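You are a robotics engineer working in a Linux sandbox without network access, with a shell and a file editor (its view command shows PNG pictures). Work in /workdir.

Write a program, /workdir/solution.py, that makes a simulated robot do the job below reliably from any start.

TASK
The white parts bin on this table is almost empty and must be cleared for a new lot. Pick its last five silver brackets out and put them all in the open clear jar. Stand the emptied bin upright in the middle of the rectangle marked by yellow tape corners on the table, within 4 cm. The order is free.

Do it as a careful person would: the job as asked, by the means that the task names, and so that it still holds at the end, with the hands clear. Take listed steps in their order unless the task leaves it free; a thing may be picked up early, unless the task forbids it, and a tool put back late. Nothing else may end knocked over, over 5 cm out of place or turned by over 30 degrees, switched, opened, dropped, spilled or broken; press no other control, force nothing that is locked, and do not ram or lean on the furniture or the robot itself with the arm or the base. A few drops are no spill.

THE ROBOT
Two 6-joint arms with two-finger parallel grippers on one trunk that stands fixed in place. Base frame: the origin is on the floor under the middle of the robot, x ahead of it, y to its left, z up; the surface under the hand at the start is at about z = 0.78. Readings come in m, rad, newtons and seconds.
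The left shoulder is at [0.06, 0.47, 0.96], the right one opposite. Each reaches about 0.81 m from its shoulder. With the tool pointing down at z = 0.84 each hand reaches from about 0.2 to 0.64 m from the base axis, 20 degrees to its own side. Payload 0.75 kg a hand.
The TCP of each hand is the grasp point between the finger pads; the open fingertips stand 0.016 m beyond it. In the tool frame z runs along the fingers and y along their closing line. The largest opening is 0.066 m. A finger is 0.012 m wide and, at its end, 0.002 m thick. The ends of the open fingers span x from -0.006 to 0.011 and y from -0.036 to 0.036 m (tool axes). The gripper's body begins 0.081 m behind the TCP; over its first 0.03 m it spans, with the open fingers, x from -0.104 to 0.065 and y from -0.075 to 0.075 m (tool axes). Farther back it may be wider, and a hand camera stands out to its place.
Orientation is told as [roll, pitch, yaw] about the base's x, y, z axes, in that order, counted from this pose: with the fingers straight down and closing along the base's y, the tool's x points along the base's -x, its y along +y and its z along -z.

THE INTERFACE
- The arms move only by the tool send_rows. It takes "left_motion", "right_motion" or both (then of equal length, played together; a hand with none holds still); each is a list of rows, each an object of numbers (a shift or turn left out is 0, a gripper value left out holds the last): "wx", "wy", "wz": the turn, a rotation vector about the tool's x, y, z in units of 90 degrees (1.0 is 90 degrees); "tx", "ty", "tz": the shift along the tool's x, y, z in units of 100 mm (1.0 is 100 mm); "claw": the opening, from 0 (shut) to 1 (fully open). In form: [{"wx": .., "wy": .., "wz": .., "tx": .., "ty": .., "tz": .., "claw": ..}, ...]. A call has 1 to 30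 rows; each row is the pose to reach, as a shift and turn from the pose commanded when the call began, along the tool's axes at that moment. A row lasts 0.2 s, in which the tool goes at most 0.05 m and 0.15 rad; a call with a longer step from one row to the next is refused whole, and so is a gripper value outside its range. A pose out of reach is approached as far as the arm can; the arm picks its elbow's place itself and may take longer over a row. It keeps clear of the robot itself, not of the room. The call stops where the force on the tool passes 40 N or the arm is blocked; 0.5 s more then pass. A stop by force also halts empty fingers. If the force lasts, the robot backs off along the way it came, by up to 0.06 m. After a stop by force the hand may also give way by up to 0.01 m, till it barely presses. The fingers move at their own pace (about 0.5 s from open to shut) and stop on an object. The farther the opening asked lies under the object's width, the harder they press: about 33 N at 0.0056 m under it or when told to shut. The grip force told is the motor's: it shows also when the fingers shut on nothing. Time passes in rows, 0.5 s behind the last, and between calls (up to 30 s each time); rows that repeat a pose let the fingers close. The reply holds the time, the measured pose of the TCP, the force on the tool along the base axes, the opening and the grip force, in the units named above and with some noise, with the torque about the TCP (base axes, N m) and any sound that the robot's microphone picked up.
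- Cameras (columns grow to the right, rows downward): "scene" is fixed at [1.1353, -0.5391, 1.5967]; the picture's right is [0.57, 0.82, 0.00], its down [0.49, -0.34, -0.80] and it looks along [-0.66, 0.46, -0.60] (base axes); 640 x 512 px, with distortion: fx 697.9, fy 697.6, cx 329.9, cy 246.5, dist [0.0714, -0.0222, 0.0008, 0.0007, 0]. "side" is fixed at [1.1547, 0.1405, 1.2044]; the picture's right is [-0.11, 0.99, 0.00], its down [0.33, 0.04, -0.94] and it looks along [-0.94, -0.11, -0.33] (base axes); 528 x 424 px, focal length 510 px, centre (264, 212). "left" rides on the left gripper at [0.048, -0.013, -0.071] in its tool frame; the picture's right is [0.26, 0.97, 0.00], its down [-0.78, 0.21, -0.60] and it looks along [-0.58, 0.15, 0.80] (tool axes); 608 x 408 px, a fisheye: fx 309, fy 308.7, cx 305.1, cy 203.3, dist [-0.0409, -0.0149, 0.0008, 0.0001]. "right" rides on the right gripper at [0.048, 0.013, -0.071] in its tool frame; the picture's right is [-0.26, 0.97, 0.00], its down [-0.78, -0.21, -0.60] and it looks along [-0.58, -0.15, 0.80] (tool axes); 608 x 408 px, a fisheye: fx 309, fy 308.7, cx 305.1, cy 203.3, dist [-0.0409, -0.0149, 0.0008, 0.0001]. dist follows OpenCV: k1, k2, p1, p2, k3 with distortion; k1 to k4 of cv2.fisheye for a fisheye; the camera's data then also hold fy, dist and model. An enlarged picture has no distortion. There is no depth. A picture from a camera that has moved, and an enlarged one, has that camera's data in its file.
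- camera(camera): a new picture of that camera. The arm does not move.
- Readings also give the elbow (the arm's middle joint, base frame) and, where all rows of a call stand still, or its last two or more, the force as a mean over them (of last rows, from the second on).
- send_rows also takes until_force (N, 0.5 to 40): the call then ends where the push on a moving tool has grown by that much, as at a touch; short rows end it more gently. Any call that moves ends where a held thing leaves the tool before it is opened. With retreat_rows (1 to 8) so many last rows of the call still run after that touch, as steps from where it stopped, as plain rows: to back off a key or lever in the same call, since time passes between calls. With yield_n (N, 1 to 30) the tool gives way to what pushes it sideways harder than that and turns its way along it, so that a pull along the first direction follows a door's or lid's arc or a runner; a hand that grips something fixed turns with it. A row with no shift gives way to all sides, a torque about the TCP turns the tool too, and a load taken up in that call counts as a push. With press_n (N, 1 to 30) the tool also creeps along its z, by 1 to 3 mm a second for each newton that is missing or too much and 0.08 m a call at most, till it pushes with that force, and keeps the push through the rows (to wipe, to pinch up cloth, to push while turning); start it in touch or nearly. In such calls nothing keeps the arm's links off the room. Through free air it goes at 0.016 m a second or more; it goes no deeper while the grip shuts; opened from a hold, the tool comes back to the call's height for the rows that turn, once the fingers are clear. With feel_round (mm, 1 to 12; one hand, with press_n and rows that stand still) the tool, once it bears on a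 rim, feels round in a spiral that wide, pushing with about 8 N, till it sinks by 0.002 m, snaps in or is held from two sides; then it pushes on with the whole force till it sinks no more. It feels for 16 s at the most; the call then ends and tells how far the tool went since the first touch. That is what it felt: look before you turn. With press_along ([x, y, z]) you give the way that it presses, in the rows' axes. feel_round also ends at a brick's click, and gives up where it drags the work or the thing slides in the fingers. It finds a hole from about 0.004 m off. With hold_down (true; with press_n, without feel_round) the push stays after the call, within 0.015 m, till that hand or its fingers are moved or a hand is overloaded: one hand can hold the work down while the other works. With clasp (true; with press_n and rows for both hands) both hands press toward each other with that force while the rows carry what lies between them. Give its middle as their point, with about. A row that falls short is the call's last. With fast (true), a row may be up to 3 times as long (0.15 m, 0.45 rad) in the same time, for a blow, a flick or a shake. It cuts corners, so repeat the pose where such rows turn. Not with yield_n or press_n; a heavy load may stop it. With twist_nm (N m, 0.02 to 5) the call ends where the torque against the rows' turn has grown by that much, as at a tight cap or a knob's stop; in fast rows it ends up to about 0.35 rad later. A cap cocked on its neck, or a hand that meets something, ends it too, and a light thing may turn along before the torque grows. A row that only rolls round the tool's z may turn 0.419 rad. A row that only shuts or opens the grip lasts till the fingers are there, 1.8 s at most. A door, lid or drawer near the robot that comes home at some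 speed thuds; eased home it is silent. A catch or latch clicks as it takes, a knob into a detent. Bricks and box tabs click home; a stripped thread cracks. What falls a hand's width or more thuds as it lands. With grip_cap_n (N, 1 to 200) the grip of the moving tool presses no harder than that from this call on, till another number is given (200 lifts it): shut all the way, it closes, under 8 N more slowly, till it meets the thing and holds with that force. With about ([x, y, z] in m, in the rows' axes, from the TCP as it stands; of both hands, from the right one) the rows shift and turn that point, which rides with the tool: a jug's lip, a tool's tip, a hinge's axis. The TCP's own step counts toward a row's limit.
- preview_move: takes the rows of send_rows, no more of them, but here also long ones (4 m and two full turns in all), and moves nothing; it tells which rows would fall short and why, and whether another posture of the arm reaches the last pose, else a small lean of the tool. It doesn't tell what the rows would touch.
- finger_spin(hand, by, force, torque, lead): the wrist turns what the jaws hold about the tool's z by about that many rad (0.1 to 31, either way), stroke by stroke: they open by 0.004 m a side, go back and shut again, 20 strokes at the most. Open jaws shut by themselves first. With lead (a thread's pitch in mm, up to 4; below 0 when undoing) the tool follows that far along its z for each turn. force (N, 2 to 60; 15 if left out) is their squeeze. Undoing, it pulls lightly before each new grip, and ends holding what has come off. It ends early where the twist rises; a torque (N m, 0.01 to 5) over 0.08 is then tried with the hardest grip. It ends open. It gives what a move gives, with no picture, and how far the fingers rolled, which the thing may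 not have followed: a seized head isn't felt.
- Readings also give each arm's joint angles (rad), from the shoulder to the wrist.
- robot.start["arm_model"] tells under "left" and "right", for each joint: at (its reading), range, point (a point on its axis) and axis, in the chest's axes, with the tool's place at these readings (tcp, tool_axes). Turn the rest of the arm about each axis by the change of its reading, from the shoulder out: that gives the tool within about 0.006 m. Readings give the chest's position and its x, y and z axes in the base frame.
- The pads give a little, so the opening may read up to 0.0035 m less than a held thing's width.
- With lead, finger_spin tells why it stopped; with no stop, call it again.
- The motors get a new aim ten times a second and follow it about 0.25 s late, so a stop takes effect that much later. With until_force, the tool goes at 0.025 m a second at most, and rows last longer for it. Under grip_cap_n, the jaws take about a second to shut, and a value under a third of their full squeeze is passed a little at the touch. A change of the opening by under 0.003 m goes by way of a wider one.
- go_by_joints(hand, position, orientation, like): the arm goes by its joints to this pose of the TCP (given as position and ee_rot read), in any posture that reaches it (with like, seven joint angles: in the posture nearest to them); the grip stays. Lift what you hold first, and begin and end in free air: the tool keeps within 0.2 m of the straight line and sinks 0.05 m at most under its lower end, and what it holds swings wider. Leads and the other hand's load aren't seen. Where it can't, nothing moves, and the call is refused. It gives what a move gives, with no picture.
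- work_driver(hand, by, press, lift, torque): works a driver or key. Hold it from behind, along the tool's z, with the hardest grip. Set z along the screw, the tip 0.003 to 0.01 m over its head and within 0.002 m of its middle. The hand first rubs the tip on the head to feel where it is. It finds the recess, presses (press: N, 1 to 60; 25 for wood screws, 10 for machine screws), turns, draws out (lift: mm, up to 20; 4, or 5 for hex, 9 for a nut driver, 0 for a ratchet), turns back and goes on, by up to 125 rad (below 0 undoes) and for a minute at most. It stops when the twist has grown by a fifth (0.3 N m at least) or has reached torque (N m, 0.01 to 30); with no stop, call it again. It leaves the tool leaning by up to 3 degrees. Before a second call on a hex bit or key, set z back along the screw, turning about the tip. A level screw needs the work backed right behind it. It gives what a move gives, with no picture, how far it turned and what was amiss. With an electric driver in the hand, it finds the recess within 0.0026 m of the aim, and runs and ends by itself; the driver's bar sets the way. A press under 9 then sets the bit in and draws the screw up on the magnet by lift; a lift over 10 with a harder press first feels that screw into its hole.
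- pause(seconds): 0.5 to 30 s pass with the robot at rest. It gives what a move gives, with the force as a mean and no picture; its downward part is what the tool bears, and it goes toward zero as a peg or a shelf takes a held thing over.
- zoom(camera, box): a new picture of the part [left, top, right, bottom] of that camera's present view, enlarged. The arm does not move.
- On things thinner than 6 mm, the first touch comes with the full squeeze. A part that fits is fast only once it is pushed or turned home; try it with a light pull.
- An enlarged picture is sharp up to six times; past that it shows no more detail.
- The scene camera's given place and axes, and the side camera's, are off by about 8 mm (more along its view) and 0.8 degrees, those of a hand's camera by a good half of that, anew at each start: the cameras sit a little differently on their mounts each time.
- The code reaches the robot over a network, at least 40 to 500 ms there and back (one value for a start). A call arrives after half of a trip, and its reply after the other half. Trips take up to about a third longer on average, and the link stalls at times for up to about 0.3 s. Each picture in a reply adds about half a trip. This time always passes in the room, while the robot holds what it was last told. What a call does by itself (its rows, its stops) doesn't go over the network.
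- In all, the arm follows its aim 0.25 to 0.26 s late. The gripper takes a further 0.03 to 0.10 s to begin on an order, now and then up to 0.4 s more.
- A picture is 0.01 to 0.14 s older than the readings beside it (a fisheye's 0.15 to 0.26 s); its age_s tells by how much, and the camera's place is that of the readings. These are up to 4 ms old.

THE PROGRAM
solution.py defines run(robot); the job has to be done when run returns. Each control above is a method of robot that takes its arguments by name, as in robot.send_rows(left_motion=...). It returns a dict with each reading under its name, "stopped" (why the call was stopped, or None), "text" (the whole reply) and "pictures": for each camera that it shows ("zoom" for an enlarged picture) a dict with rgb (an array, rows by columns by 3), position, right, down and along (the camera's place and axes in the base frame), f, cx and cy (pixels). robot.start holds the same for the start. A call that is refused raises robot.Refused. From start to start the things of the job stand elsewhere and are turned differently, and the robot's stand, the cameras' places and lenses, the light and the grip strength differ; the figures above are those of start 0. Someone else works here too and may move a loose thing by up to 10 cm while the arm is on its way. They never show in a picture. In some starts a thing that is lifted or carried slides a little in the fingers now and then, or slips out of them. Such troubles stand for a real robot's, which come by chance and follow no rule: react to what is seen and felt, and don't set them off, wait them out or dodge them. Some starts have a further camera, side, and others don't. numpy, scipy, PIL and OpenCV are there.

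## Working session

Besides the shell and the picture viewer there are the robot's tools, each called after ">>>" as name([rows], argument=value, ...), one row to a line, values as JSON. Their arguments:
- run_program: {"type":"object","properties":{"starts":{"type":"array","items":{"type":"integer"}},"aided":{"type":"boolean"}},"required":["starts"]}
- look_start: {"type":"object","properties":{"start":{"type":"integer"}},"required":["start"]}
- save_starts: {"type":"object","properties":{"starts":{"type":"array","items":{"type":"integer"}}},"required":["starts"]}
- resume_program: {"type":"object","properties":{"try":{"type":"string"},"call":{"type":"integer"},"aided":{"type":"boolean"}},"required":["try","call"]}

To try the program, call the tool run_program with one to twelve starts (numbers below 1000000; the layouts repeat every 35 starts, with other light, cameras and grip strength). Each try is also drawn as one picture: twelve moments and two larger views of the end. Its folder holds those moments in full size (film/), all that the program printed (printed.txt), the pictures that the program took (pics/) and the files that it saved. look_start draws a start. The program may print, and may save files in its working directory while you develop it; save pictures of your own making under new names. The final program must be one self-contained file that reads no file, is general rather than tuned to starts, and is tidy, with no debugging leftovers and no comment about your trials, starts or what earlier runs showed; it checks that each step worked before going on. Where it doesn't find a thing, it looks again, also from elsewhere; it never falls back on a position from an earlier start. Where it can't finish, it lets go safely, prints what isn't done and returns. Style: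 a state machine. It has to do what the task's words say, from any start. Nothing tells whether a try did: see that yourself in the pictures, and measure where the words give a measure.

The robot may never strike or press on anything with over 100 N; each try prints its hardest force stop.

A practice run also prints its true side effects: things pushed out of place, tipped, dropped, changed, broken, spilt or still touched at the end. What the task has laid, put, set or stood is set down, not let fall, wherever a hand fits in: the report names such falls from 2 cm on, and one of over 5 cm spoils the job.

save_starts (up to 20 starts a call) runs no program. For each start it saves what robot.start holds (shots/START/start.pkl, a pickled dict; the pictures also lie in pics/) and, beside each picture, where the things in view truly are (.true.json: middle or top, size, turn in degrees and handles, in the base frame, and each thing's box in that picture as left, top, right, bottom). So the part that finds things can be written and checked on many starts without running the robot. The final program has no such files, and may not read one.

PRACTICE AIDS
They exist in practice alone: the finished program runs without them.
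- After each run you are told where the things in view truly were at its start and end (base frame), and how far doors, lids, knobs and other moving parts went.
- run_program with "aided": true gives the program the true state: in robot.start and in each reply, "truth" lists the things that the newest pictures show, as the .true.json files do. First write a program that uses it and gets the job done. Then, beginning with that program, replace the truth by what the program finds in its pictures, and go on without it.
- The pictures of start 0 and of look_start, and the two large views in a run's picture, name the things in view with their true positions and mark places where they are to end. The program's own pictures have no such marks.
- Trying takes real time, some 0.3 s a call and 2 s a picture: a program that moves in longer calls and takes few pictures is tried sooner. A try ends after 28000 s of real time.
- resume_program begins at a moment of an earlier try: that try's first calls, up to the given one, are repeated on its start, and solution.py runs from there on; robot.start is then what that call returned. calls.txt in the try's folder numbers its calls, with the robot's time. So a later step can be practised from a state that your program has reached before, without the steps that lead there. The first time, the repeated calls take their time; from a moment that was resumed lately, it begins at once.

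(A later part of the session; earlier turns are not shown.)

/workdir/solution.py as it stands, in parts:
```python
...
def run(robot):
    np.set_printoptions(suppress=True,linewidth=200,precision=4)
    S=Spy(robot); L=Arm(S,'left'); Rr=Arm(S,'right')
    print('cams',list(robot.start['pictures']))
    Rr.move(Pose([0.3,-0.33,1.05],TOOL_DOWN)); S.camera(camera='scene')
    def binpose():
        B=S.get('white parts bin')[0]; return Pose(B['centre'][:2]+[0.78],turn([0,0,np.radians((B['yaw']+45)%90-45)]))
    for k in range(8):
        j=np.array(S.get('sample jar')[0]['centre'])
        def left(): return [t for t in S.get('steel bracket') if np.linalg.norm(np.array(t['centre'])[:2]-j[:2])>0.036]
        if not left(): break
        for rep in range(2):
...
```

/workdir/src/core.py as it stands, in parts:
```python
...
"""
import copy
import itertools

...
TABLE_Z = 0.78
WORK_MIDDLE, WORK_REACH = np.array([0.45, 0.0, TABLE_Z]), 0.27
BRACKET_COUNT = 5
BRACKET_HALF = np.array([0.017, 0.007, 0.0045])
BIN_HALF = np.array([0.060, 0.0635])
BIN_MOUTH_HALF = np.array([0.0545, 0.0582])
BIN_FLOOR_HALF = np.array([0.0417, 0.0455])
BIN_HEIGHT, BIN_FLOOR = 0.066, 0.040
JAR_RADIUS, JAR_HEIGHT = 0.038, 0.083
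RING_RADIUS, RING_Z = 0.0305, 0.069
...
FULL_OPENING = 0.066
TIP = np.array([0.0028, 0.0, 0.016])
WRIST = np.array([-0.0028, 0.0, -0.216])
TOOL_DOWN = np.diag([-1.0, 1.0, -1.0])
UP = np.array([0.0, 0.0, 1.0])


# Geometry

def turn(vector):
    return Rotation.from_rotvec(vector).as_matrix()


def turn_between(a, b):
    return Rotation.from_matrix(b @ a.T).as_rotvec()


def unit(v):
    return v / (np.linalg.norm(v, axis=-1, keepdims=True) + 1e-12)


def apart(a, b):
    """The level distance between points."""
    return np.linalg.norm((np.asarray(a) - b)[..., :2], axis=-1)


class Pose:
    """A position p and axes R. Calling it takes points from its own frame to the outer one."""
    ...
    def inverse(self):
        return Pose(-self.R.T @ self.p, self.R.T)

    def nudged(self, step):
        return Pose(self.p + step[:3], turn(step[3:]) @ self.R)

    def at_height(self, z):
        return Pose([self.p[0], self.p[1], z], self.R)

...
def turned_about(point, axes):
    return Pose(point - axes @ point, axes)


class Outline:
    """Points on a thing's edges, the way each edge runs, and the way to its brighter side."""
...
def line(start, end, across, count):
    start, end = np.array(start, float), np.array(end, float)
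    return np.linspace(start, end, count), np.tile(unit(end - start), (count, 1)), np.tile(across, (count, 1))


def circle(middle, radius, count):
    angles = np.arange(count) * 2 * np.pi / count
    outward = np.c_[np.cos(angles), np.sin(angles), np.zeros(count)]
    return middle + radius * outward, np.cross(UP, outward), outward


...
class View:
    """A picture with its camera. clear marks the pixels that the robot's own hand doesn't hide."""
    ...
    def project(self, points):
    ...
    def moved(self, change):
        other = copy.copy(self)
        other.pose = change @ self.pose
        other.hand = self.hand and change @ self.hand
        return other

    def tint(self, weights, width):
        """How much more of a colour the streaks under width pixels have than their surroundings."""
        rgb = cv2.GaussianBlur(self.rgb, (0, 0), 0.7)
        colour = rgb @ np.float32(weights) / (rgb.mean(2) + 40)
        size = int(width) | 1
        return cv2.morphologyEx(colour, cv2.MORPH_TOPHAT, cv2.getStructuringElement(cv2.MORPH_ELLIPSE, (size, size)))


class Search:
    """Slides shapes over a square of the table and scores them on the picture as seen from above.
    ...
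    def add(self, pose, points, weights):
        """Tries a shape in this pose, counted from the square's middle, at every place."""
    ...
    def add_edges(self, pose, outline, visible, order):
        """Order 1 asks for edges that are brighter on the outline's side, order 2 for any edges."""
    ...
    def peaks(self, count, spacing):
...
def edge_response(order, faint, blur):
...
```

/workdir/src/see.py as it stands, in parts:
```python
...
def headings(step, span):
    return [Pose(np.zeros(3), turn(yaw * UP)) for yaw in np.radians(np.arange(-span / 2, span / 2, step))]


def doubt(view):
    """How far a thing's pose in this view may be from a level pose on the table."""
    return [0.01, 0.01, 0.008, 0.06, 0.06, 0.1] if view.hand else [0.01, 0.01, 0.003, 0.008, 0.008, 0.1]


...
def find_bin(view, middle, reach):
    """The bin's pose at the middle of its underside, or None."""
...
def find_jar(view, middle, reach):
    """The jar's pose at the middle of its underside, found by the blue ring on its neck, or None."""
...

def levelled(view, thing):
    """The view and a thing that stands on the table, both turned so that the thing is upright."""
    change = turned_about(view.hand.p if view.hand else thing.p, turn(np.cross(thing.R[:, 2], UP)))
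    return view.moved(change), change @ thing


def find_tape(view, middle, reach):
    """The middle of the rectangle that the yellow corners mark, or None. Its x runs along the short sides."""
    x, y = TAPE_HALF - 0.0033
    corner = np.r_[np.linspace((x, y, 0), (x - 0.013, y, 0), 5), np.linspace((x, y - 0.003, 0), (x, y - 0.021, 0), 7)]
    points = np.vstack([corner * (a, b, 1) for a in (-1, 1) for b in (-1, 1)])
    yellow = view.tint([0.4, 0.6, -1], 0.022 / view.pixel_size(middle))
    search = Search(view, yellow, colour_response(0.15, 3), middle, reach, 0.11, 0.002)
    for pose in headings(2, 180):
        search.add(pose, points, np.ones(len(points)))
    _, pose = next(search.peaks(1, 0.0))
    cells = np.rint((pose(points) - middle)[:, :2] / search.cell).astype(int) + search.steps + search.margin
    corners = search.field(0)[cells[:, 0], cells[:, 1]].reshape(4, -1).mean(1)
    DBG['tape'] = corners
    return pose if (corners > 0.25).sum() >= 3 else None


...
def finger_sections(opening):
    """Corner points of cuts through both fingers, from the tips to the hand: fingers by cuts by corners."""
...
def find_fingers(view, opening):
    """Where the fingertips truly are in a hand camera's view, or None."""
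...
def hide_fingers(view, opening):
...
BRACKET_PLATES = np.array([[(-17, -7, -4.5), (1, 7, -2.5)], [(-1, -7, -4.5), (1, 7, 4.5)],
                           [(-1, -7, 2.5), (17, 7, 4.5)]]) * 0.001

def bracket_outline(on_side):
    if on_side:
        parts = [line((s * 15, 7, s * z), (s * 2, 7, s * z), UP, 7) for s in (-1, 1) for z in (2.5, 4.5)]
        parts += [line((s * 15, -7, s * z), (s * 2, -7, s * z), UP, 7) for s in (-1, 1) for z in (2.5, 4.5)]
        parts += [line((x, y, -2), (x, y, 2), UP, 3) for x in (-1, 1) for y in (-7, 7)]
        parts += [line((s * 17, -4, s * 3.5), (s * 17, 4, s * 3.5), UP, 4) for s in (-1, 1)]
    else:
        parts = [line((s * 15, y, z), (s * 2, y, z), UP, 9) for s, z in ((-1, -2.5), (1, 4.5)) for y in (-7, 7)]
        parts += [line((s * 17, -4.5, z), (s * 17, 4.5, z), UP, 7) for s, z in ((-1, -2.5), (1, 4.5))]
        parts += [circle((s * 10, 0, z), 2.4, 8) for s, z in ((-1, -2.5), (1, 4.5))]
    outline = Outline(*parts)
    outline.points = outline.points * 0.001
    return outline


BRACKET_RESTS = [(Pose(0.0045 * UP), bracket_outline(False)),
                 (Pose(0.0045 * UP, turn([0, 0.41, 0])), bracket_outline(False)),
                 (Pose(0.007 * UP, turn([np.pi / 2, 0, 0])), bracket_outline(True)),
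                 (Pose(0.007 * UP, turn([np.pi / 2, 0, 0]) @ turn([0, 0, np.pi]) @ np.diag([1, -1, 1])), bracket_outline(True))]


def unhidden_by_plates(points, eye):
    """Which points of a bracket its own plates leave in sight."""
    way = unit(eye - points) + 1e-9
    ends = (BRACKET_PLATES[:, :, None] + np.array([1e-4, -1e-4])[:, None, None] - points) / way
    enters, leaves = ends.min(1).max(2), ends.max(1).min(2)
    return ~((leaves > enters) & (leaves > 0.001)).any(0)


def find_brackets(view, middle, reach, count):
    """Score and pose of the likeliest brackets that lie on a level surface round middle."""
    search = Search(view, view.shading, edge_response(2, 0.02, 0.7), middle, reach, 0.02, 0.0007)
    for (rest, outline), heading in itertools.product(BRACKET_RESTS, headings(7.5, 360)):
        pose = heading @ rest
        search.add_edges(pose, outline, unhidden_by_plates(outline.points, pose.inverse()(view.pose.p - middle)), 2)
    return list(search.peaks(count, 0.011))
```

```bash
cd /workdir && python3 - <<'EOF'
s=open('src/see.py').read()
i=s.index('def bracket_outline(on_side):')
s=s[:i]+'''def bracket_outline(on_side):
    """Its parts all have the same number of points."""
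    if on_side:
        parts = [line((s * 15, y, s * z), (s * 2, y, s * z), UP, 8) for s in (-1, 1) for z in (2.5, 4.5) for y in (-7, 7)]
        parts += [line((x, -5, z), (x, 5, z), UP, 8) for x, z in ((-17, -3.5), (-1, 4.5), (1, -4.5), (17, 3.5))]
    else:
        plates = ((-1, -2.5), (1, 4.5))
        parts = [line((s * 14, y, z), (s * 3, y, z), UP, 8) for s, z in plates for y in (-7, 7)]
        parts += [line((s * 17, -4.5, z), (s * 17, 4.5, z), UP, 8) for s, z in plates]
        parts += [circle((s * 10, 0, z), 2.4, 8) for s, z in plates]
        parts += [line((0, -6, 4.5), (0, 6, 4.5), UP, 8)]
    outline = Outline(*parts)
    outline.points = outline.points * 0.001
    return outline


BRACKET_RESTS = [(Pose(0.0045 * UP, turn([0, tilt, 0])), bracket_outline(False)) for tilt in (0, 0.41)]
BRACKET_RESTS += [(Pose(0.007 * UP, turn([roll, 0, 0])), bracket_outline(True)) for roll in (np.pi / 2, -np.pi / 2)]


def unhidden_by_plates(points, eye):
    """Which points of a bracket its own plates leave in sight."""
    way = unit(eye - points) + 1e-9
    ends = (BRACKET_PLATES[:, :, None] + np.array([1e-4, -1e-4])[:, None, None] - points) / way
    enters, leaves = ends.min(1).max(2), ends.max(1).min(2)
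    return ~((leaves > enters) & (leaves > 0.001)).any(0)


def box_corners(half):
    return np.array(list(itertools.product((-1, 1), repeat=3))) * half


def find_brackets(view, middle, reach, most, least=0.42):
    """The poses of up to so many brackets on the level surface round middle, the clearest first."""
    found = []
    while len(found) < most:
        search = Search(view, view.shading, edge_response(2, 0.02, 0.7), middle, reach, 0.02, 0.0007)
        for (rest, outline), heading in itertools.product(BRACKET_RESTS, headings(7.5, 360)):
            pose = heading @ rest
            search.add_edges(pose, outline, unhidden_by_plates(outline.points, pose.inverse()(view.pose.p - middle)), 2)
        score, pose = next(search.peaks(1, 0.0))
        DBG.setdefault('brackets', []).append((score, pose))
        if score < least:
            break
        found.append(pose)
        view = view.without(pose(box_corners(BRACKET_HALF + 0.0005)))
    return found
'''
s=s.replace("return [0.01, 0.01, 0.008, 0.06, 0.06, 0.1] if","return [0.01, 0.01, 0.008, 0.04, 0.04, 0.1] if")
i=s.index('def levelled(view, thing):'); j=s.index('def find_tape(')
s=s[:i]+s[j:]
open('src/see.py','w').write(s)
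s=open('src/core.py').read()
s=s.replace('''    def tint(self''','''    def without(self, points):
        """The view with the hull of these points hidden."""
        other = copy.copy(self)
        other.clear = self.clear.copy()
        cv2.fillConvexPoly(other.clear, cv2.convexHull(self.project(points).round().astype(np.int32)), 0.0)
        return other

    def tint(self''')
s=s.replace('''def apart(a, b):''','''def wrapped(angle, period=2 * np.pi):
    return (angle + period / 2) % period - period / 2


def apart(a, b):''')
s=s.replace('''UP = np.array([0.0, 0.0, 1.0])
''','''UP = np.array([0.0, 0.0, 1.0])
UPPER_ARM, FOREARM = 0.306, 0.297
TRAVEL_Z = TABLE_Z + 0.145
''',1)
open('src/core.py','w').write(s)
EOF
cat > src/arm.py <<'EOF'


# Moving

def leaning(heading, pitch, roll=0.0):
    """Tool axes that face the heading, with the fingertips tipped ahead by pitch and to the left by roll."""
    return turn(heading * UP) @ turn([roll, 0, 0]) @ turn([0, -pitch, 0]) @ TOOL_DOWN


def hand_points(opening):
    """Points all over the fingers and the underside of the gripper, counted from the fingertips."""
    body = np.mgrid[-0.107:0.063:9j, -0.075:0.075:9j, -0.097:-0.096:1j].reshape(3, -1).T
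    camera = np.mgrid[0.03:0.07:3j, -0.035:0.035:4j, -0.076:-0.075:1j].reshape(3, -1).T
    return np.vstack([finger_sections(opening).reshape(-1, 3), body, camera])


class Arm:
    """An arm with its camera. Its poses are those of the point between the fingertips.

    skew is the turn from the hand's axes as they are read to its true ones.
    """

    def __init__(self, robot, side):
        self.robot, self.side, self.reply = robot, side, robot.start
        self.shoulder = np.add(robot.start["chest position"], robot.start["arm_model"][side]["point"][1])
        self.skew = np.eye(3)
        self.command = self.hand
        self.told_mount = self.hand.inverse() @ View(robot.start["pictures"][side]).pose
        self.mount, self.calibrated = self.told_mount, False

    @property
    def hand(self):
        axes = Rotation.from_euler("xyz", self.reply[self.side + "_ee_rot"]).as_matrix() @ TOOL_DOWN
        return Pose(self.reply[self.side + "_position"] + axes @ TIP, self.skew @ axes)

    @property
    def opening(self):
        return self.reply[self.side + "_grip_width"]

    @property
    def holds(self):
        return self.opening > 0.0015

    def bearing(self, point):
        return np.arctan2(point[1] - self.shoulder[1], point[0] - self.shoulder[0])

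    def strain(self, pose):
        """How awkward a pose is: 0 for an easy one, infinite where the arm can't take it."""
        wrist = pose(WRIST) - self.shoulder
        stretch = np.linalg.norm(wrist)
        if not 0.25 < stretch < 0.585:
            return np.inf
        droop = np.arccos((stretch ** 2 + FOREARM ** 2 - UPPER_ARM ** 2) / (2 * stretch * FOREARM))
        forearm = turn(droop * unit(np.cross(UP, wrist))) @ unit(wrist)
        straight_wrist = forearm @ pose.R[:, 2] > np.cos(0.22)
        twisted = abs(wrapped(pose.yaw + np.pi - self.bearing(pose.p))) > 2.0
        if straight_wrist or twisted:
            return np.inf
        return np.arccos(np.clip(-pose.R[2, 2], -1, 1)) ** 2 + 150 * max(0.0, stretch - 0.54) ** 2

    def correct(self, axes):
        """Takes it that the hand is truly turned by this much more than was thought."""
        self.skew = axes @ self.skew
        self.command = Pose(self.command.p, axes @ self.command.R)

    def rows(self, poses, opening):
        def tcp(pose):
            return Pose(pose.p, self.skew.T @ pose.R) @ Pose(-TIP)

        origin, rows = tcp(self.command).inverse(), []
        for pose in poses:
            local = origin @ tcp(pose)
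            values = np.r_[local.p * 10, Rotation.from_matrix(local.R).as_rotvec() / (np.pi / 2)]
            rows.append(dict(zip(("tx", "ty", "tz", "wx", "wy", "wz"), values.tolist())))
            if opening is not None:
                rows[-1]["claw"] = float(opening / FULL_OPENING)
        return rows

    def move(self, *goals, opening=None, step=0.03, rest=0):
        """Commands straight lines through the goals, then rests. Tells whether nothing cut that short."""
        path, start = [], self.command
        for goal in goals:
            change = np.r_[goal.p - start.p, turn_between(start.R, goal.R)]
            count = int(np.ceil(max(np.linalg.norm(change[:3]) / step, np.linalg.norm(change[3:]) / 0.13)))
            path += [start.nudged(change * (i + 1) / count) for i in range(count)]
            start = goal
        path += [start] * rest
        for first in range(0, len(path), 30):
            part = path[first:first + 30]
            self.reply = self.robot.send_rows(**{self.side + "_motion": self.rows(part, opening)})
            self.command = part[-1]
            if self.reply["stopped"] or "out of reach" in self.reply["text"]:
                self.command = self.hand
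                return False
        return True

    def grip(self, opening):
        self.move(opening=opening, rest=2)

    def settle(self, goal, tolerance, tries=4, step=0.012):
        """Goes the last way by the readings, as the soft joints trail the command."""
        for _ in range(tries):
            miss = goal.p - self.hand.p
            if np.linalg.norm(miss) < tolerance:
                break
            lead = self.command.p - self.hand.p - np.clip(0.15 * miss * UP, -0.004, 0)
            if not self.move(Pose(goal.p + np.clip(lead, -0.014, 0.03), goal.R), step=step):
                return False
        return True

    def rise(self, step=0.03):
        """Goes straight up till the fingertips are well above the jar."""
        for _ in range(3):
            if self.hand.p[2] > TRAVEL_Z - 0.025:
                return True
            if not self.move(self.command.at_height(max(TRAVEL_Z + 0.005, self.command.p[2] + 0.015)), step=step):
                return False
        return False

    def travel(self, goal, opening=None):
        """Goes over everything on the table to the goal and comes to rest there."""
        above = goal.at_height(max(goal.p[2], TRAVEL_Z))
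        return self.rise() and self.move(above, goal, opening=opening, rest=2)

    def viewpoint(self, point, distance, swing=0.0):
        """The easiest pose whose camera has the point ahead of the fingers, or None."""
        spot = self.mount.p + distance * unit(np.array([-0.31, -2 * self.mount.p[1], 1.0]))
        poses = [Pose(point - axes @ spot, axes) for axes in
                 (leaning(share * self.bearing(point) + swing, pitch) for share in (0.3, 1) for pitch in np.arange(0, 0.8, 0.1))]
        best = min((pose for pose in poses if pose.p[2] > TRAVEL_Z - 0.035), key=self.strain, default=None)
        return best if best and self.strain(best) < np.inf else None

    def picture(self):
        view = View(self.robot.camera(camera=self.side)["pictures"][self.side])
        read = view.pose @ self.told_mount.inverse()
        view.hand = Pose(read.p, self.skew @ read.R)
        view.pose = view.hand @ self.mount
        return view

    def look(self):
        view = self.picture()
        hide_fingers(view, self.opening)
        return view

    def calibrate(self):
        """Finds how the camera sits on the hand from the outline of the open fingers."""
        view = self.picture()
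        fingers = find_fingers(view, self.opening)
        if fingers:
            self.mount, self.calibrated = fingers.inverse() @ view.pose, True
        return self.calibrated
EOF
cat > src/job.py <<'EOF'


# Keeping clear

def clear_of_bin(points, pose):
    local = pose.inverse()(points)
    side, z = np.abs(local[:, :2]), local[:, 2:]
    share = np.clip((z - BIN_FLOOR) / (BIN_HEIGHT - BIN_FLOOR), 0, 1)
    inside = 0.9 * (BIN_FLOOR_HALF + share * (BIN_MOUTH_HALF - BIN_FLOOR_HALF) - side).min(1)
    return np.max([inside, (side - BIN_HALF).max(1), z[:, 0] - BIN_HEIGHT], axis=0).min()


def clear_of_jar(points, pose):
    radius, z = apart(points, pose.p), points[:, 2] - pose.p[2]
    outer = np.where(z < RING_Z - 0.004, JAR_RADIUS, RING_RADIUS + 0.002)
    return np.max([radius - outer, JAR_MOUTH - radius, z - JAR_HEIGHT], axis=0).min()


def clear_of_bracket(points, pose):
    return (np.abs(pose.inverse()(points)) - BRACKET_HALF).max(1).min()


def bin_route(start, goal, jar):
    """Corners of the best way for the bin past the jar, in straight legs along the tape's axes."""
    begin, obstacle = goal.inverse()(start.p)[:2], goal.inverse()(jar.p)[:2]
    routes = []
    for axis, stop in itertools.product((0, 1), np.arange(-0.2, 0.2, 0.02)):
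        for value in (stop, begin[axis], 0.0):
            first, second = begin.copy(), np.zeros(2)
            first[axis] = second[axis] = value
            corners = [begin]
            for corner in (first, second, np.zeros(2)):
                if np.abs(corner - corners[-1]).max() > BIN_NEAR:
                    corners.append(np.where(np.abs(corner - corners[-1]) > BIN_NEAR, corner, corners[-1]))
            routes.append(np.array(corners))

    def cost(corners):
        legs = np.diff(corners, axis=0)
        total = np.abs(legs).sum() + 0.05 * len(legs) + 0.1 * ((legs[:, 0] < 0) | (legs[:, 1] > 0)).sum()
        for a, b in zip(corners, corners[1:]):
            gap = np.linalg.norm(np.maximum(np.abs(obstacle - np.linspace(a, b, 20)) - BIN_HALF, 0), axis=1).min()
            total += 40 * max(0.0, JAR_RADIUS + 0.006 - gap) + 10 * max(0.0, b[0] - BIN_NEAR)
        return total

    return [goal(np.r_[corner, 0]) for corner in min(routes, key=cost)]


# The job

class Job:
    """The state machine. Each state is a method that returns the next state."""

    def __init__(self, robot):
        self.robot = robot
        self.arm, self.idle = Arm(robot, "left"), Arm(robot, "right")
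        self.fixed = {name: np.zeros(3) for name in ("scene", "side") if name in robot.start["pictures"]}
        self.table = TABLE_Z
        self.bin = self.jar = self.goal = None
        self.bracket, self.others, self.surface, self.leg = None, [], None, None
        self.in_jar, self.bin_empty, self.bin_placed = 0, False, False
        self.visits = collections.Counter()

    def run(self):
        state = self.prepare
        while state:
            self.visits[state.__name__] += 1
            TRACE(self, state)
            state = state() if self.visits[state.__name__] <= MOST_VISITS else self.finish

    # Looking

    def fixed_view(self, name):
        return View(self.robot.camera(camera=name)["pictures"][name]).moved(Pose(self.fixed[name]))

    def fixed_views(self):
        return map(self.fixed_view, self.fixed)

    def hand_views(self, point, distance=0.225, opening=FULL_OPENING):
        for swing, farther in ((0, 1), (0.6, 1.1), (-0.6, 1.3)):
            pose = self.arm.viewpoint(point, distance * farther, swing)
            if pose and self.arm.travel(pose, opening):
                yield self.arm.look()

    def all_views(self, opening=FULL_OPENING):
        yield from self.fixed_views()
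        for shift in ((0, 0), (-0.07, 0.1), (0.1, 0), (-0.07, -0.1)):
            yield from itertools.islice(self.hand_views(self.on_table(WORK_MIDDLE + np.r_[shift, 0]), 0.33, opening), 1)

    def on_table(self, point):
        return np.array([point[0], point[1], self.table])

    def find(self, finder, views, middle=WORK_MIDDLE, reach=WORK_REACH):
        return next(filter(None, (finder(view, self.on_table(middle), reach) for view in views)), None)

    def look_into_bin(self):
        """Views of the bin from above, each one levelled by the bin itself."""
        for view in self.hand_views(self.bin(BIN_FLOOR * UP)):
            found = find_bin(view, self.on_table(self.bin.p), 0.13)
            if not found:
                self.bin = self.find(find_bin, self.fixed_views()) or self.bin
                continue
            levelling = turn(np.cross(found.R[:, 2], UP))
            change = turned_about(view.hand.p, levelling)
            self.arm.correct(levelling)
            self.bin = change @ found
            self.table = self.bin.p[2]
            yield view.moved(change)

    # States

    def prepare(self):
        self.idle.travel(Pose(self.idle.shoulder + [0.24, 0.14, 0.08], TOOL_DOWN))
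        for x, y in ((0.33, 0.22), (0.36, 0.3), (0.3, 0.12)):
            self.arm.travel(Pose([x, y, TRAVEL_Z + 0.02], TOOL_DOWN), FULL_OPENING)
            if self.arm.calibrate():
                break
        return self.survey

    def survey(self):
        """Finds bin, jar and tape, and brings the cameras to agree by the bin."""
        self.bin = self.find(find_bin, self.all_views())
        view = self.bin and next(self.look_into_bin(), None)
        if not view:
            return self.survey if self.visits["survey"] < 3 else self.finish
        seen = {name: find_bin(self.fixed_view(name), self.bin.p, 0.05) for name in self.fixed}
        twists = [wrapped(pose.yaw - self.bin.yaw, np.pi / 2) for pose in seen.values() if pose]
        if twists:
            self.arm.correct(turn(np.mean(twists) * UP))
            self.bin = turned_about(view.hand.p, turn(np.mean(twists) * UP)) @ self.bin
        for name, pose in seen.items():
            self.fixed[name] += self.bin.p - pose.p if pose else 0
        self.jar = self.find(find_jar, self.all_views())
        tape = self.find(find_tape, self.all_views())
        if tape:
            self.goal = Pose(tape.p, turn(wrapped(tape.yaw, np.pi / 2) * UP)) @ Pose([-BIN_SHORT, 0, 0])
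        if not (self.jar and tape):
            return self.survey if self.visits["survey"] < 3 else self.finish
        return self.choose_bracket

    def choose_bracket(self):
        empty_views = 0
        for view in self.look_into_bin():
            floor = self.bin(BIN_FLOOR * UP)
            found = find_brackets(view, floor, 0.042, BRACKET_COUNT)
            TRACE(self, 'brackets', view, floor)
            if found:
                self.bracket, self.others, self.surface = found[0], found[1:], floor[2]
                return self.approach
            empty_views += 1
            if self.in_jar >= BRACKET_COUNT:
                break
        if not empty_views:
            return self.survey
        self.bin_empty = True
        return self.plan_push

    def plan_grasp(self):
        """The pose and opening that take the bracket across its middle with most room for the hand."""
        bracket, best, lowest = self.bracket, None, np.inf
        across = 0.009 if abs(bracket.R[2, 1]) > 0.5 else 0.014
        for flip, pitch, roll, gap in itertools.product((0, np.pi), (-0.15, 0, 0.1, 0.2, 0.3, 0.45, 0.6),
                                                        (0, -0.12, 0.12, -0.25, 0.25), (0.009, 0.006)):
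            axes, points = leaning(bracket.yaw + flip, pitch, roll), hand_points(across + gap)
            height = self.surface + 0.001 - (points @ axes[2]).min()
            for along, aside in itertools.product((0, -0.005, 0.005), (0, -0.0015, 0.0015)):
                pose = Pose(bracket.p + turn(bracket.yaw * UP) @ [along, aside, 0], axes).at_height(height)
                cost = (self.arm.strain(pose.at_height(TRAVEL_Z - 0.03)) + 2 * roll ** 2
                        + 30 * (abs(along) + 0.009 - gap) + 60 * abs(aside))
                if cost < lowest:
                    placed = pose(points)
                    room = min(clear_of_bin(placed, self.bin), clear_of_jar(placed, self.jar),
                               *(clear_of_bracket(placed, other) + 0.001 for other in self.others))
                    cost += 100 * max(0.0, 0.003 - room)
                    if cost < lowest:
                        best, lowest = (pose, across + gap), cost
        return best

    def approach(self):
        """Hovers just over the bracket and measures it once more from there."""
        plan = self.plan_grasp()
        if not plan:
            return self.choose_bracket
        pose, opening = plan
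        if not self.arm.travel(pose + 0.04 * UP, opening):
            return self.choose_bracket
        view, spot = self.arm.look(), np.r_[self.bracket.p[:2], self.surface]
        found = find_brackets(view, spot, 0.007, 1)
        TRACE(self, 'hover', view, spot)
        if not found or abs(wrapped(found[0].yaw - self.bracket.yaw, np.pi)) > 0.3:
            return self.choose_bracket
        self.grasp = pose + (found[0].p - self.bracket.p) * [1, 1, 0]
        return self.pick

    def pick(self):
        arm = self.arm
        if not (arm.settle(self.grasp + 0.014 * UP, 0.002, 3) and arm.settle(self.grasp, 0.0012, 3)):
            return self.choose_bracket
        TRACE(self, 'down')
        if arm.hand.p[2] > self.grasp.p[2] + 0.005:
            return self.choose_bracket
        arm.grip(0)
        if not arm.holds:
            arm.grip(0.02)
            return self.choose_bracket
        arm.rise(step=0.02)
        return self.carry if arm.holds else self.choose_bracket

    def plan_release(self):
        """The pose that has the fingertips in the jar's mouth, or None where the jar is out of reach."""
        heading = self.arm.bearing(self.jar.p)
        mouth = self.jar(JAR_HEIGHT * UP)
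        axes = min((leaning(heading, pitch) for pitch in np.arange(0.1, 0.8, 0.04)),
                   key=lambda axes: self.arm.strain(Pose(mouth + 0.02 * UP, axes)))
        if self.arm.strain(Pose(mouth + 0.02 * UP, axes)) == np.inf:
            return None
        return Pose(mouth + 0.007 * axes[:, 2] * [1, 1, 0] - 0.008 * UP, axes)

    def carry(self):
        """Brings the bracket over the jar and measures the jar's mouth from there."""
        arm, pose = self.arm, self.plan_release()
        if not pose:
            return self.finish
        hover = pose + 0.032 * UP
        arrived = arm.settle(hover, 0.003, 2) if apart(arm.hand.p, hover.p) < 0.03 else arm.travel(hover)
        if not arm.holds:
            return self.choose_bracket
        if not arrived:
            return self.carry
        view = arm.look()
        found = find_jar(view, self.on_table(self.jar.p), 0.03)
        TRACE(self, 'jar', view, found)
        if not found:
            self.jar = self.find(find_jar, self.all_views(None)) or self.jar
            return self.carry if arm.holds else self.choose_bracket
        self.jar = Pose(found(RING_Z * UP) - RING_Z * UP)
        return self.release if apart(self.jar.p, arm.hand.p) < 0.018 else self.carry

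    def release(self):
        arm, pose = self.arm, self.plan_release()
        arrived = pose and arm.settle(pose + 0.02 * UP, 0.003, 2) and arm.settle(pose, 0.003, 2)
        TRACE(self, 'mouth', pose)
        if arm.holds and (not arrived or apart(arm.hand.p, pose.p) > 0.006):
            arm.rise()
            return self.carry
        arm.grip(arm.opening + 0.007)
        self.in_jar += 1
        return self.choose_bracket

    def plan_push(self):
        """Looks where the bin stands, and plans the next leg of its way."""
        self.arm.rise()
        found = self.find(find_bin, self.all_views())
        if not found:
            return self.finish
        self.bin = found
        self.jar = self.find(find_jar, self.fixed_views()) or self.jar
        route = bin_route(self.bin, self.goal, self.jar)
        self.bin_placed = apart(self.bin.p, self.goal.p) < 0.03
        if len(route) < 2:
            return self.finish
        way = unit(route[1] - route[0])
        along_x = abs(way @ self.goal.R[:, 0]) > 0.7
        heading = self.goal.yaw - (0 if along_x else np.pi / 2)
        span = np.abs(way @ self.bin.R)[:2]
        if way @ turn(heading * UP)[:, 0] > 0:
            opening, height = FULL_OPENING, 0.032
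            start, end = route[0] - way * (span @ BIN_HALF + 0.022), route[1] - way * (BIN_HALF[span.argmax()] + 0.004)
        else:
            opening, height = 0.04, BIN_FLOOR + 0.013
            start, end = route[0], route[1] + way * (BIN_FLOOR_HALF[span.argmax()] - 0.006)
        start, end = self.on_table(start) + height * UP, self.on_table(end) + height * UP

        def cost(axes):
            poses = [Pose(point, axes) for point in np.linspace(start, end, 6)]
            room = min(clear_of_jar(pose(hand_points(opening)), self.jar) for pose in poses)
            return max(self.arm.strain(pose + 0.03 * UP) for pose in poses) + 100 * max(0.0, 0.008 - room)

        axes = min((leaning(heading, pitch, roll) for pitch in (0.42, 0.55, 0.7) for roll in np.arange(-0.45, 0.46, 0.075)), key=cost)
        if cost(axes) == np.inf:
            return self.finish
        self.leg = Pose(start, axes), Pose(end, axes), opening
        return self.push

    def push(self):
        """Sets two fingertips against one wall of the bin and slides it one leg."""
        arm, (start, end, opening) = self.arm, self.leg
        way = unit(end.p - start.p)
        if not arm.travel(start.at_height(self.table + BIN_HEIGHT + 0.03), opening):
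            return self.plan_push
        found = self.find(find_bin, self.fixed_views(), self.bin.p, 0.03) or find_bin(arm.look(), self.on_table(self.bin.p), 0.03)
        if not found or apart(found.p, self.bin.p) > 0.01 or not arm.settle(start, 0.004, 2):
            return self.plan_push
        for _ in range(12):
            left = (end.p - arm.hand.p) @ way
            if left < 0.003 or not arm.settle(end + -way * max(0.0, left - 0.06), 0.0, 1, step=0.008):
                break
        arm.move(arm.command + -way * 0.025)
        return self.plan_push

    def finish(self):
        self.arm.rise()
        if self.in_jar < BRACKET_COUNT or not self.bin_empty:
            print(f"Not done: {self.in_jar} of {BRACKET_COUNT} brackets are known to be in the jar.")
        if not self.bin_placed:
            print("Not done: the bin is not known to stand between the tape marks.")
        return None


def run(robot):
    Job(robot).run()
EOF
python3 - <<'EOF'
s=open('/workdir/src/core.py').read()
s=s.replace("import copy\n","import collections\nimport copy\n")
s=s.replace("JAR_RADIUS, JAR_HEIGHT = 0.038, 0.083","JAR_RADIUS, JAR_MOUTH, JAR_HEIGHT = 0.038, 0.027, 0.083")
s=s.replace("TRAVEL_Z = TABLE_Z + 0.145\n","""TRAVEL_Z = TABLE_Z + 0.145

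# The bin is aimed BIN_SHORT before the tape's middle, as fixtures stand right behind the marks.
BIN_SHORT, BIN_NEAR = 0.007, 0.012
MOST_VISITS = 30
""")
open('/workdir/src/core.py','w').write(s)
EOF
cat > src/dev.py <<'EOF'


import pickle
DBG = {}
LOG = []
class Spy:
    def __init__(s,r): s.r=r; s.start=r.start; s.T=r.start.get('truth',[]); s.n=0; s.tag=''; s.old=s.pos(s.T); s.tip=np.zeros(3); s.Refused=r.Refused; s.fmax=0
    def pos(s,T): return [(t['name'],np.array(t['centre']),t['yaw'],t['tilt']) for t in T if t['name'] in('steel bracket','sample jar','white parts bin','jar lid')]
    def __getattr__(s,k):
        def f(**kw):
            r=getattr(s.r,k)(**kw); s.n+=1; s.T=r.get('truth',[]); new=s.pos(s.T)
            side='right' if 'right_motion' in kw else 'left'
            if k=='send_rows': s.tip=np.array(r[side+'_position']); s.fmax=max(s.fmax,np.linalg.norm(r[side+'_wrist_force']))
            jar=[c for n,c,_,_ in new if n=='sample jar']; moved=[]
            for n,c,y,t in new:
                d=min([np.linalg.norm(c-c0) for n0,c0,_,_ in s.old if n0==n] or [0])
                if n=='steel bracket' and (np.linalg.norm(c-s.tip)<0.025 or any(apart(c,j)<0.036 for j in jar) or k!='send_rows'): continue
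                if d>0.003 and not(n in('white parts bin','steel bracket') and s.tag=='push'): moved.append(f'{n.split()[-1]} {c.tolist()} {y:.0f}/{t} d{d*1000:.0f}')
            if moved: print('  MOVED',s.n,s.tag,'tcp',s.tip.round(3),'; '.join(moved))
            s.old=new
            if r.get('stopped') or 'out of reach' in r['text'] or ('heard' in r['text'] and s.tag!='release'): print('  !!',s.n,s.tag,'tcp',s.tip.round(3),[l[:110] for l in r['text'].split('\n') if 'reach' in l or 'heard' in l or 'stopped' in l])
            return r
        return f
    def get(s,n): return [t for t in s.T if t['name']==n]
def mm(x): return (np.asarray(x)*1000).round(1).tolist()
FULL=open('trace.txt','w')
def say(*a): print(*a,file=FULL,flush=True)
def TRACE(job,what,*a):
    S=job.robot; arm=job.arm
    if callable(what):
        S.tag=what.__name__; say(S.n,S.tag,'t',arm.reply['time'],arm.side,'hand',arm.hand.p.round(4),'w',arm.opening,'F',round(S.fmax)); S.fmax=0
        if S.tag=='choose_bracket' and job.visits[S.tag]==1: say('   skew',np.degrees(turn_between(np.eye(3),arm.skew)).round(1),'table',round(job.table,4),'bin',job.bin.p,'jar',job.jar.p,'goal',job.goal.p,'fixed',job.fixed,'calib',arm.calibrated,mm(arm.mount.p-arm.told_mount.p))
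        if S.tag in('push','finish'): say('   bin',job.bin and job.bin.p,job.bin and round(np.degrees(job.bin.yaw)),[(t['centre'],t['yaw']) for t in S.get('white parts bin')])
        if S.tag=='finish': print('visits',dict(job.visits))
        return
    if a and isinstance(a[0],View):
        v=a[0]; LOG.append(dict(n=S.n,what=what,side=arm.side,pose=(v.pose.p,v.pose.R),hand=v.hand and (v.hand.p,v.hand.R),opening=arm.opening,arg=a[1].p if isinstance(a[1],Pose) else a[1],truth=S.T,bin=(job.bin.p,job.bin.R),jar=job.jar.p))
        pickle.dump(LOG,open('views.pkl','wb'))
    if what in('brackets','hover','table'):
        say('  ',what,[(round(sc,2),P.p.round(4).tolist(),round(np.degrees(P.yaw)),round(P.R[2,2],1)) for sc,P in DBG.pop('brackets',[])],[int(x) for x in DBG['bin'][:2]] if what=='brackets' else '')
    if what=='down': say('   down miss',mm(arm.hand.p-job.grasp.p),'lead',mm(arm.command.p-arm.hand.p),'axes',job.grasp.R[:,2].round(2))
    if what=='jar': say('   jar',a[1] and mm(a[1](RING_Z*UP)-RING_Z*UP-job.jar.p),[int(x) for x in DBG.pop('jar',())])
    if what=='mouth' and a[0]:
        J=S.get('sample jar'); held=[t for t in S.get('steel bracket') if np.linalg.norm(np.array(t['centre'])-arm.hand.p)<0.03]
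        say('   mouth miss',mm(arm.hand.p-a[0].p),'pitch',round(np.arccos(-a[0].R[2,2]),2),'true held-jar',[mm(np.array(t['centre'])-[*J[0]['centre'][:2],0.863]) for t in held] if J else '')
def run(robot):
    np.set_printoptions(suppress=True,linewidth=250,precision=4)
    Job(Spy(robot)).run()
EOF
cat > build.sh <<'EOF'
cd /workdir && cat src/core.py src/see.py src/arm.py src/job.py src/dev.py $1 > solution.py && python3 -m py_compile solution.py
EOF
sh build.sh
```

```text
(no output)
```

>>> run_program(starts=[2], aided=true)

```text
start 2: the program ran to its end; ended at 164 s after 128 calls; force stops 0; side effects: none; picture: runs/012_start2/film.png
truly, at the start (base frame, m): steel bracket middle [0.398, 0.05, 0.824], turned 0.0 degrees; sample jar middle [0.405, -0.076, 0.821], turned -100.0 degrees; steel bracket middle [0.398, 0.077, 0.824], turned 0.0 degrees; steel bracket middle [0.398, 0.023, 0.824], turned 0.0 degrees; steel bracket middle [0.442, 0.068, 0.824], turned 0.0 degrees; steel bracket middle [0.442, 0.032, 0.824], turned 0.0 degrees; white parts bin middle [0.42, 0.05, 0.813], turned -90.0 degrees; yellow tape marks top [0.578, -0.03, 0.78], turned -90.0 degrees; jar lid middle [0.4, -0.2, 0.787], turned -90.0 degrees; rusty bracket middle [0.65, 0.265, 0.784], turned -127.0 degrees
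truly, at the end (base frame, m): steel bracket middle [0.393, -0.076, 0.789], turned -73.0 degrees; sample jar middle [0.403, -0.07, 0.821], turned -97.0 degrees; steel bracket middle [0.415, -0.077, 0.788], turned -51.0 degrees; steel bracket middle [0.407, -0.066, 0.79], turned -67.0 degrees; steel bracket middle [0.408, -0.081, 0.799], turned -68.0 degrees; steel bracket middle [0.399, -0.093, 0.791], turned -3.0 degrees; white parts bin middle [0.567, -0.037, 0.813], turned -90.0 degrees; yellow tape marks top [0.578, -0.03, 0.78], turned -90.0 degrees; rusty bracket middle [0.65, 0.265, 0.784], turned -127.0 degrees; jar lid middle [0.4, -0.2, 0.787], turned -90.0 degrees; cable tie middle [0.687, -0.178, 0.782], turned 140.0 degrees; black bracket middle [0.705, 0.315, 0.784], turned -65.0 degrees; yellow zinc bracket middle [0.785, 0.32, 0.784], turned -20.0 degrees; pocket tray middle [0.582, 0.43, 0.784], turned -90.0 degrees; lamp head middle [0.665, -0.433, 1.235], turned to 45.0 degrees (shut -30.0, open 45.0); task lamp middle [0.646, -0.488, 0.982], turned -90.0 degrees
truly, parts that move: lamp head turns from -30 (shut) to 45 (open) degrees: 45 at the start, 45 to 45 on the way, 45 at the end; lamp button slides from 0 (shut) to 2 (open) mm: -0 at the start, -0 to -0 on the way, -0 at the end; left cupboard right door turns from 0 (shut) to 100 (open) degrees: 0 at the start, 0 to 0 on the way, 0 at the end
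  MOVED 85 choose_bracket tcp [ 0.406 -0.06   0.92 ] jar [0.404, -0.07, 0.821] -97/0 d3
visits {'prepare': 1, 'survey': 1, 'choose_bracket': 6, 'approach': 5, 'pick': 5, 'carry': 5, 'release': 5, 'plan_push': 3, 'push': 2, 'finish': 1}
```

```bash
cd /workdir; ls runs/012_start2; cut -c1-330 runs/012_start2/trace.txt
```

```text
calls.txt
film
film.png
pics
printed.txt
solution.py
trace.txt
views.pkl
0 prepare t 0.0 left hand [0.3251 0.1354 1.0323] w 0.0659 F 0
3 survey t 4.6 left hand [0.3295 0.2198 0.9406] w 0.0659 F 17
10 choose_bracket t 8.1 left hand [0.4001 0.0823 0.9406] w 0.0659 F 23
   skew [ 1.2 -3.9 -3. ] table 0.7805 bin [0.421  0.0527 0.7805] jar [ 0.4057 -0.0708  0.7798] goal [ 0.569  -0.028   0.7805] fixed {'scene': array([0.0029, 0.0067, 0.0061]), 'side': array([-0.0014,  0.0047,  0.0012])} calib True [-1.7, -1.8, 0.9]
   brackets [(0.78, [0.3983, 0.0799, 0.8253], 0, np.float64(1.0)), (0.76, [0.3983, 0.0533, 0.8253], 0, np.float64(1.0)), (0.76, [0.3976, 0.026, 0.8253], 0, np.float64(1.0)), (0.74, [0.4424, 0.0708, 0.8253], 0, np.float64(1.0)), (0.7, [0.4417, 0.0344, 0.8253], 0, np.float64(1.0))] [145, 154]
12 approach t 11.2 left hand [0.402  0.0858 0.9497] w 0.0659 F 16
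   hover [(0.73, [0.3983, 0.0813, 0.8253], 0, np.float64(1.0))] 
14 pick t 16.2 left hand [0.3994 0.078  0.8678] w 0.0225 F 8
   down miss [-0.1, 1.0, 1.8] lead [-1.0, 2.4, -10.1] axes [ 0.  0. -1.]
21 carry t 24.0 left hand [0.3954 0.0856 0.9108] w 0.0137 F 11
   jar [4.1, 1.1, 0.1] [59, 64]
23 release t 27.2 left hand [ 0.4113 -0.0742  0.8938] w 0.0137 F 9
   mouth miss [1.4, -0.0, 0.1] pitch 0.5 true held-jar [[2.0, -1.0, -6.0]]
28 choose_bracket t 32.1 left hand [ 0.4142 -0.0713  0.8525] w 0.0205 F 12
   brackets [(0.78, [0.3978, 0.0529, 0.8257], 0, np.float64(1.0)), (0.76, [0.3978, 0.0256, 0.8257], 0, np.float64(1.0)), (0.74, [0.4412, 0.0347, 0.8257], 0, np.float64(1.0)), (0.71, [0.4419, 0.0704, 0.8257], 0, np.float64(1.0)), (0.36, [0.4006, 0.0102, 0.8282], 0, np.float64(0.0))] [147, 154]
31 approach t 35.5 left hand [0.4019 0.0812 0.9359] w 0.066 F 26
   hover [(0.71, [0.3971, 0.0543, 0.8257], 0, np.float64(1.0))] 
33 pick t 41.2 left hand [0.3989 0.0517 0.8699] w 0.0235 F 10
   down miss [0.0, -0.9, 0.5] lead [-1.3, 5.5, -8.0] axes [ 0.1  0.  -1. ]
41 carry t 49.6 left hand [0.3931 0.0617 0.9104] w 0.0134 F 11
   jar [0.6, 2.3, -0.1] [62, 62]
43 release t 52.9 left hand [ 0.4137 -0.0728  0.8919] w 0.0134 F 11
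   mouth miss [-0.3, -0.1, 1.5] pitch 0.5 true held-jar [[2.0, -2.0, -7.0]]
47 choose_bracket t 57.2 left hand [ 0.4118 -0.0701  0.8527] w 0.0203 F 11
   brackets [(0.76, [0.3975, 0.0256, 0.8254], 0, np.float64(1.0)), (0.74, [0.4416, 0.0347, 0.8254], 0, np.float64(1.0)), (0.72, [0.4416, 0.0704, 0.8254], 0, np.float64(1.0)), (0.37, [0.3779, 0.0697, 0.8279], 105, np.float64(0.0))] [145, 152]
50 approach t 60.6 left hand [0.4044 0.0826 0.9355] w 0.0662 F 25
   hover [(0.74, [0.3982, 0.0277, 0.8254], 0, np.float64(1.0))] 
52 pick t 65.7 left hand [0.4001 0.0265 0.8696] w 0.0232 F 9
   down miss [-0.5, -0.8, 0.7] lead [-0.9, 3.5, -9.3] axes [ 0.1  -0.12 -0.99]
59 carry t 73.7 left hand [0.3952 0.0313 0.9104] w 0.0136 F 20
   jar [-0.1, 0.4, 0.6] [62, 62]
61 release t 76.9 left hand [ 0.4132 -0.0718  0.8945] w 0.0136 F 9
   mouth miss [0.1, 0.2, 2.5] pitch 0.5 true held-jar [[3.0, -3.0, -4.0]]
65 choose_bracket t 81.2 left hand [ 0.4117 -0.069   0.8539] w 0.021 F 9
   brackets [(0.73, [0.4422, 0.0341, 0.8255], 0, np.float64(1.0)), (0.66, [0.4422, 0.0698, 0.8255], 0, np.float64(1.0)), (0.37, [0.3785, 0.0684, 0.828], 105, np.float64(0.0))] [144, 152]
68 approach t 84.8 left hand [0.4043 0.0808 0.9333] w 0.0658 F 25
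   hover [(0.67, [0.4415, 0.0369, 0.8255], 0, np.float64(1.0))] 
70 pick t 89.4 left hand [0.4442 0.0319 0.8712] w 0.0228 F 6
   down miss [1.4, 0.4, -0.3] lead [-2.7, 4.3, -7.4] axes [ 0.2  -0.12 -0.97]
77 carry t 97.3 left hand [0.4389 0.044  0.9064] w 0.0139 F 15
   jar [0.1, 0.3, -0.1] [60, 63]
79 release t 100.4 left hand [ 0.4139 -0.0692  0.8937] w 0.0139 F 10
   mouth miss [-0.6, 0.3, -1.7] pitch 0.5 true held-jar [[2.0, -3.0, -10.0]]
84 choose_bracket t 105.5 left hand [ 0.4113 -0.0689  0.8511] w 0.0207 F 12
   brackets [(0.7, [0.442, 0.0697, 0.8257], 0, np.float64(1.0)), (0.38, [0.3783, 0.0613, 0.8282], 105, np.float64(0.0))] [146, 152]
87 approach t 108.9 left hand [0.405  0.0824 0.934 ] w 0.0659 F 25
   hover [(0.67, [0.4406, 0.0725, 0.8257], 0, np.float64(1.0))] 
89 pick t 113.2 left hand [0.4444 0.0687 0.8727] w 0.0227 F 9
   down miss [0.3, -0.7, -1.1] lead [-3.2, 3.8, -6.9] axes [ 0.2   0.   -0.98]
96 carry t 120.9 left hand [0.4361 0.0786 0.9091] w 0.0137 F 20
   jar [-2.0, 3.3, -1.5] [56, 56]
98 release t 123.9 left hand [ 0.4148 -0.0694  0.8944] w 0.0137 F 10
   mouth miss [-1.0, -0.8, -0.0] pitch 0.46 true held-jar [[1.0, -3.0, -8.0]]
103 choose_bracket t 129.1 left hand [ 0.4078 -0.0662  0.852 ] w 0.0205 F 10
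   brackets [(0.35, [0.3781, 0.0762, 0.8281], 105, np.float64(0.0))] [150, 151]
106 plan_push t 132.5 left hand [0.4052 0.0813 0.9351] w 0.0656 F 26
108 push t 132.5 left hand [0.4052 0.0813 0.9351] w 0.0656 F 0
   bin [0.419  0.054  0.7751] -1 [([0.419, 0.049, 0.813], -90.0)]
115 plan_push t 147.1 left hand [0.4837 0.0588 0.7932] w 0.0656 F 27
118 push t 148.5 left hand [0.4833 0.0604 0.9099] w 0.0656 F 9
   bin [0.5659 0.05   0.7751] -1 [([0.566, 0.047, 0.813], -91.0)]
125 plan_push t 161.7 left hand [0.5583 0.0547 0.796 ] w 0.0656 F 30
128 finish t 163.1 left hand [0.562  0.0607 0.9054] w 0.0656 F 10
   bin [ 0.565  -0.0327  0.7743] 0 [([0.567, -0.037, 0.813], -90.0)]
```

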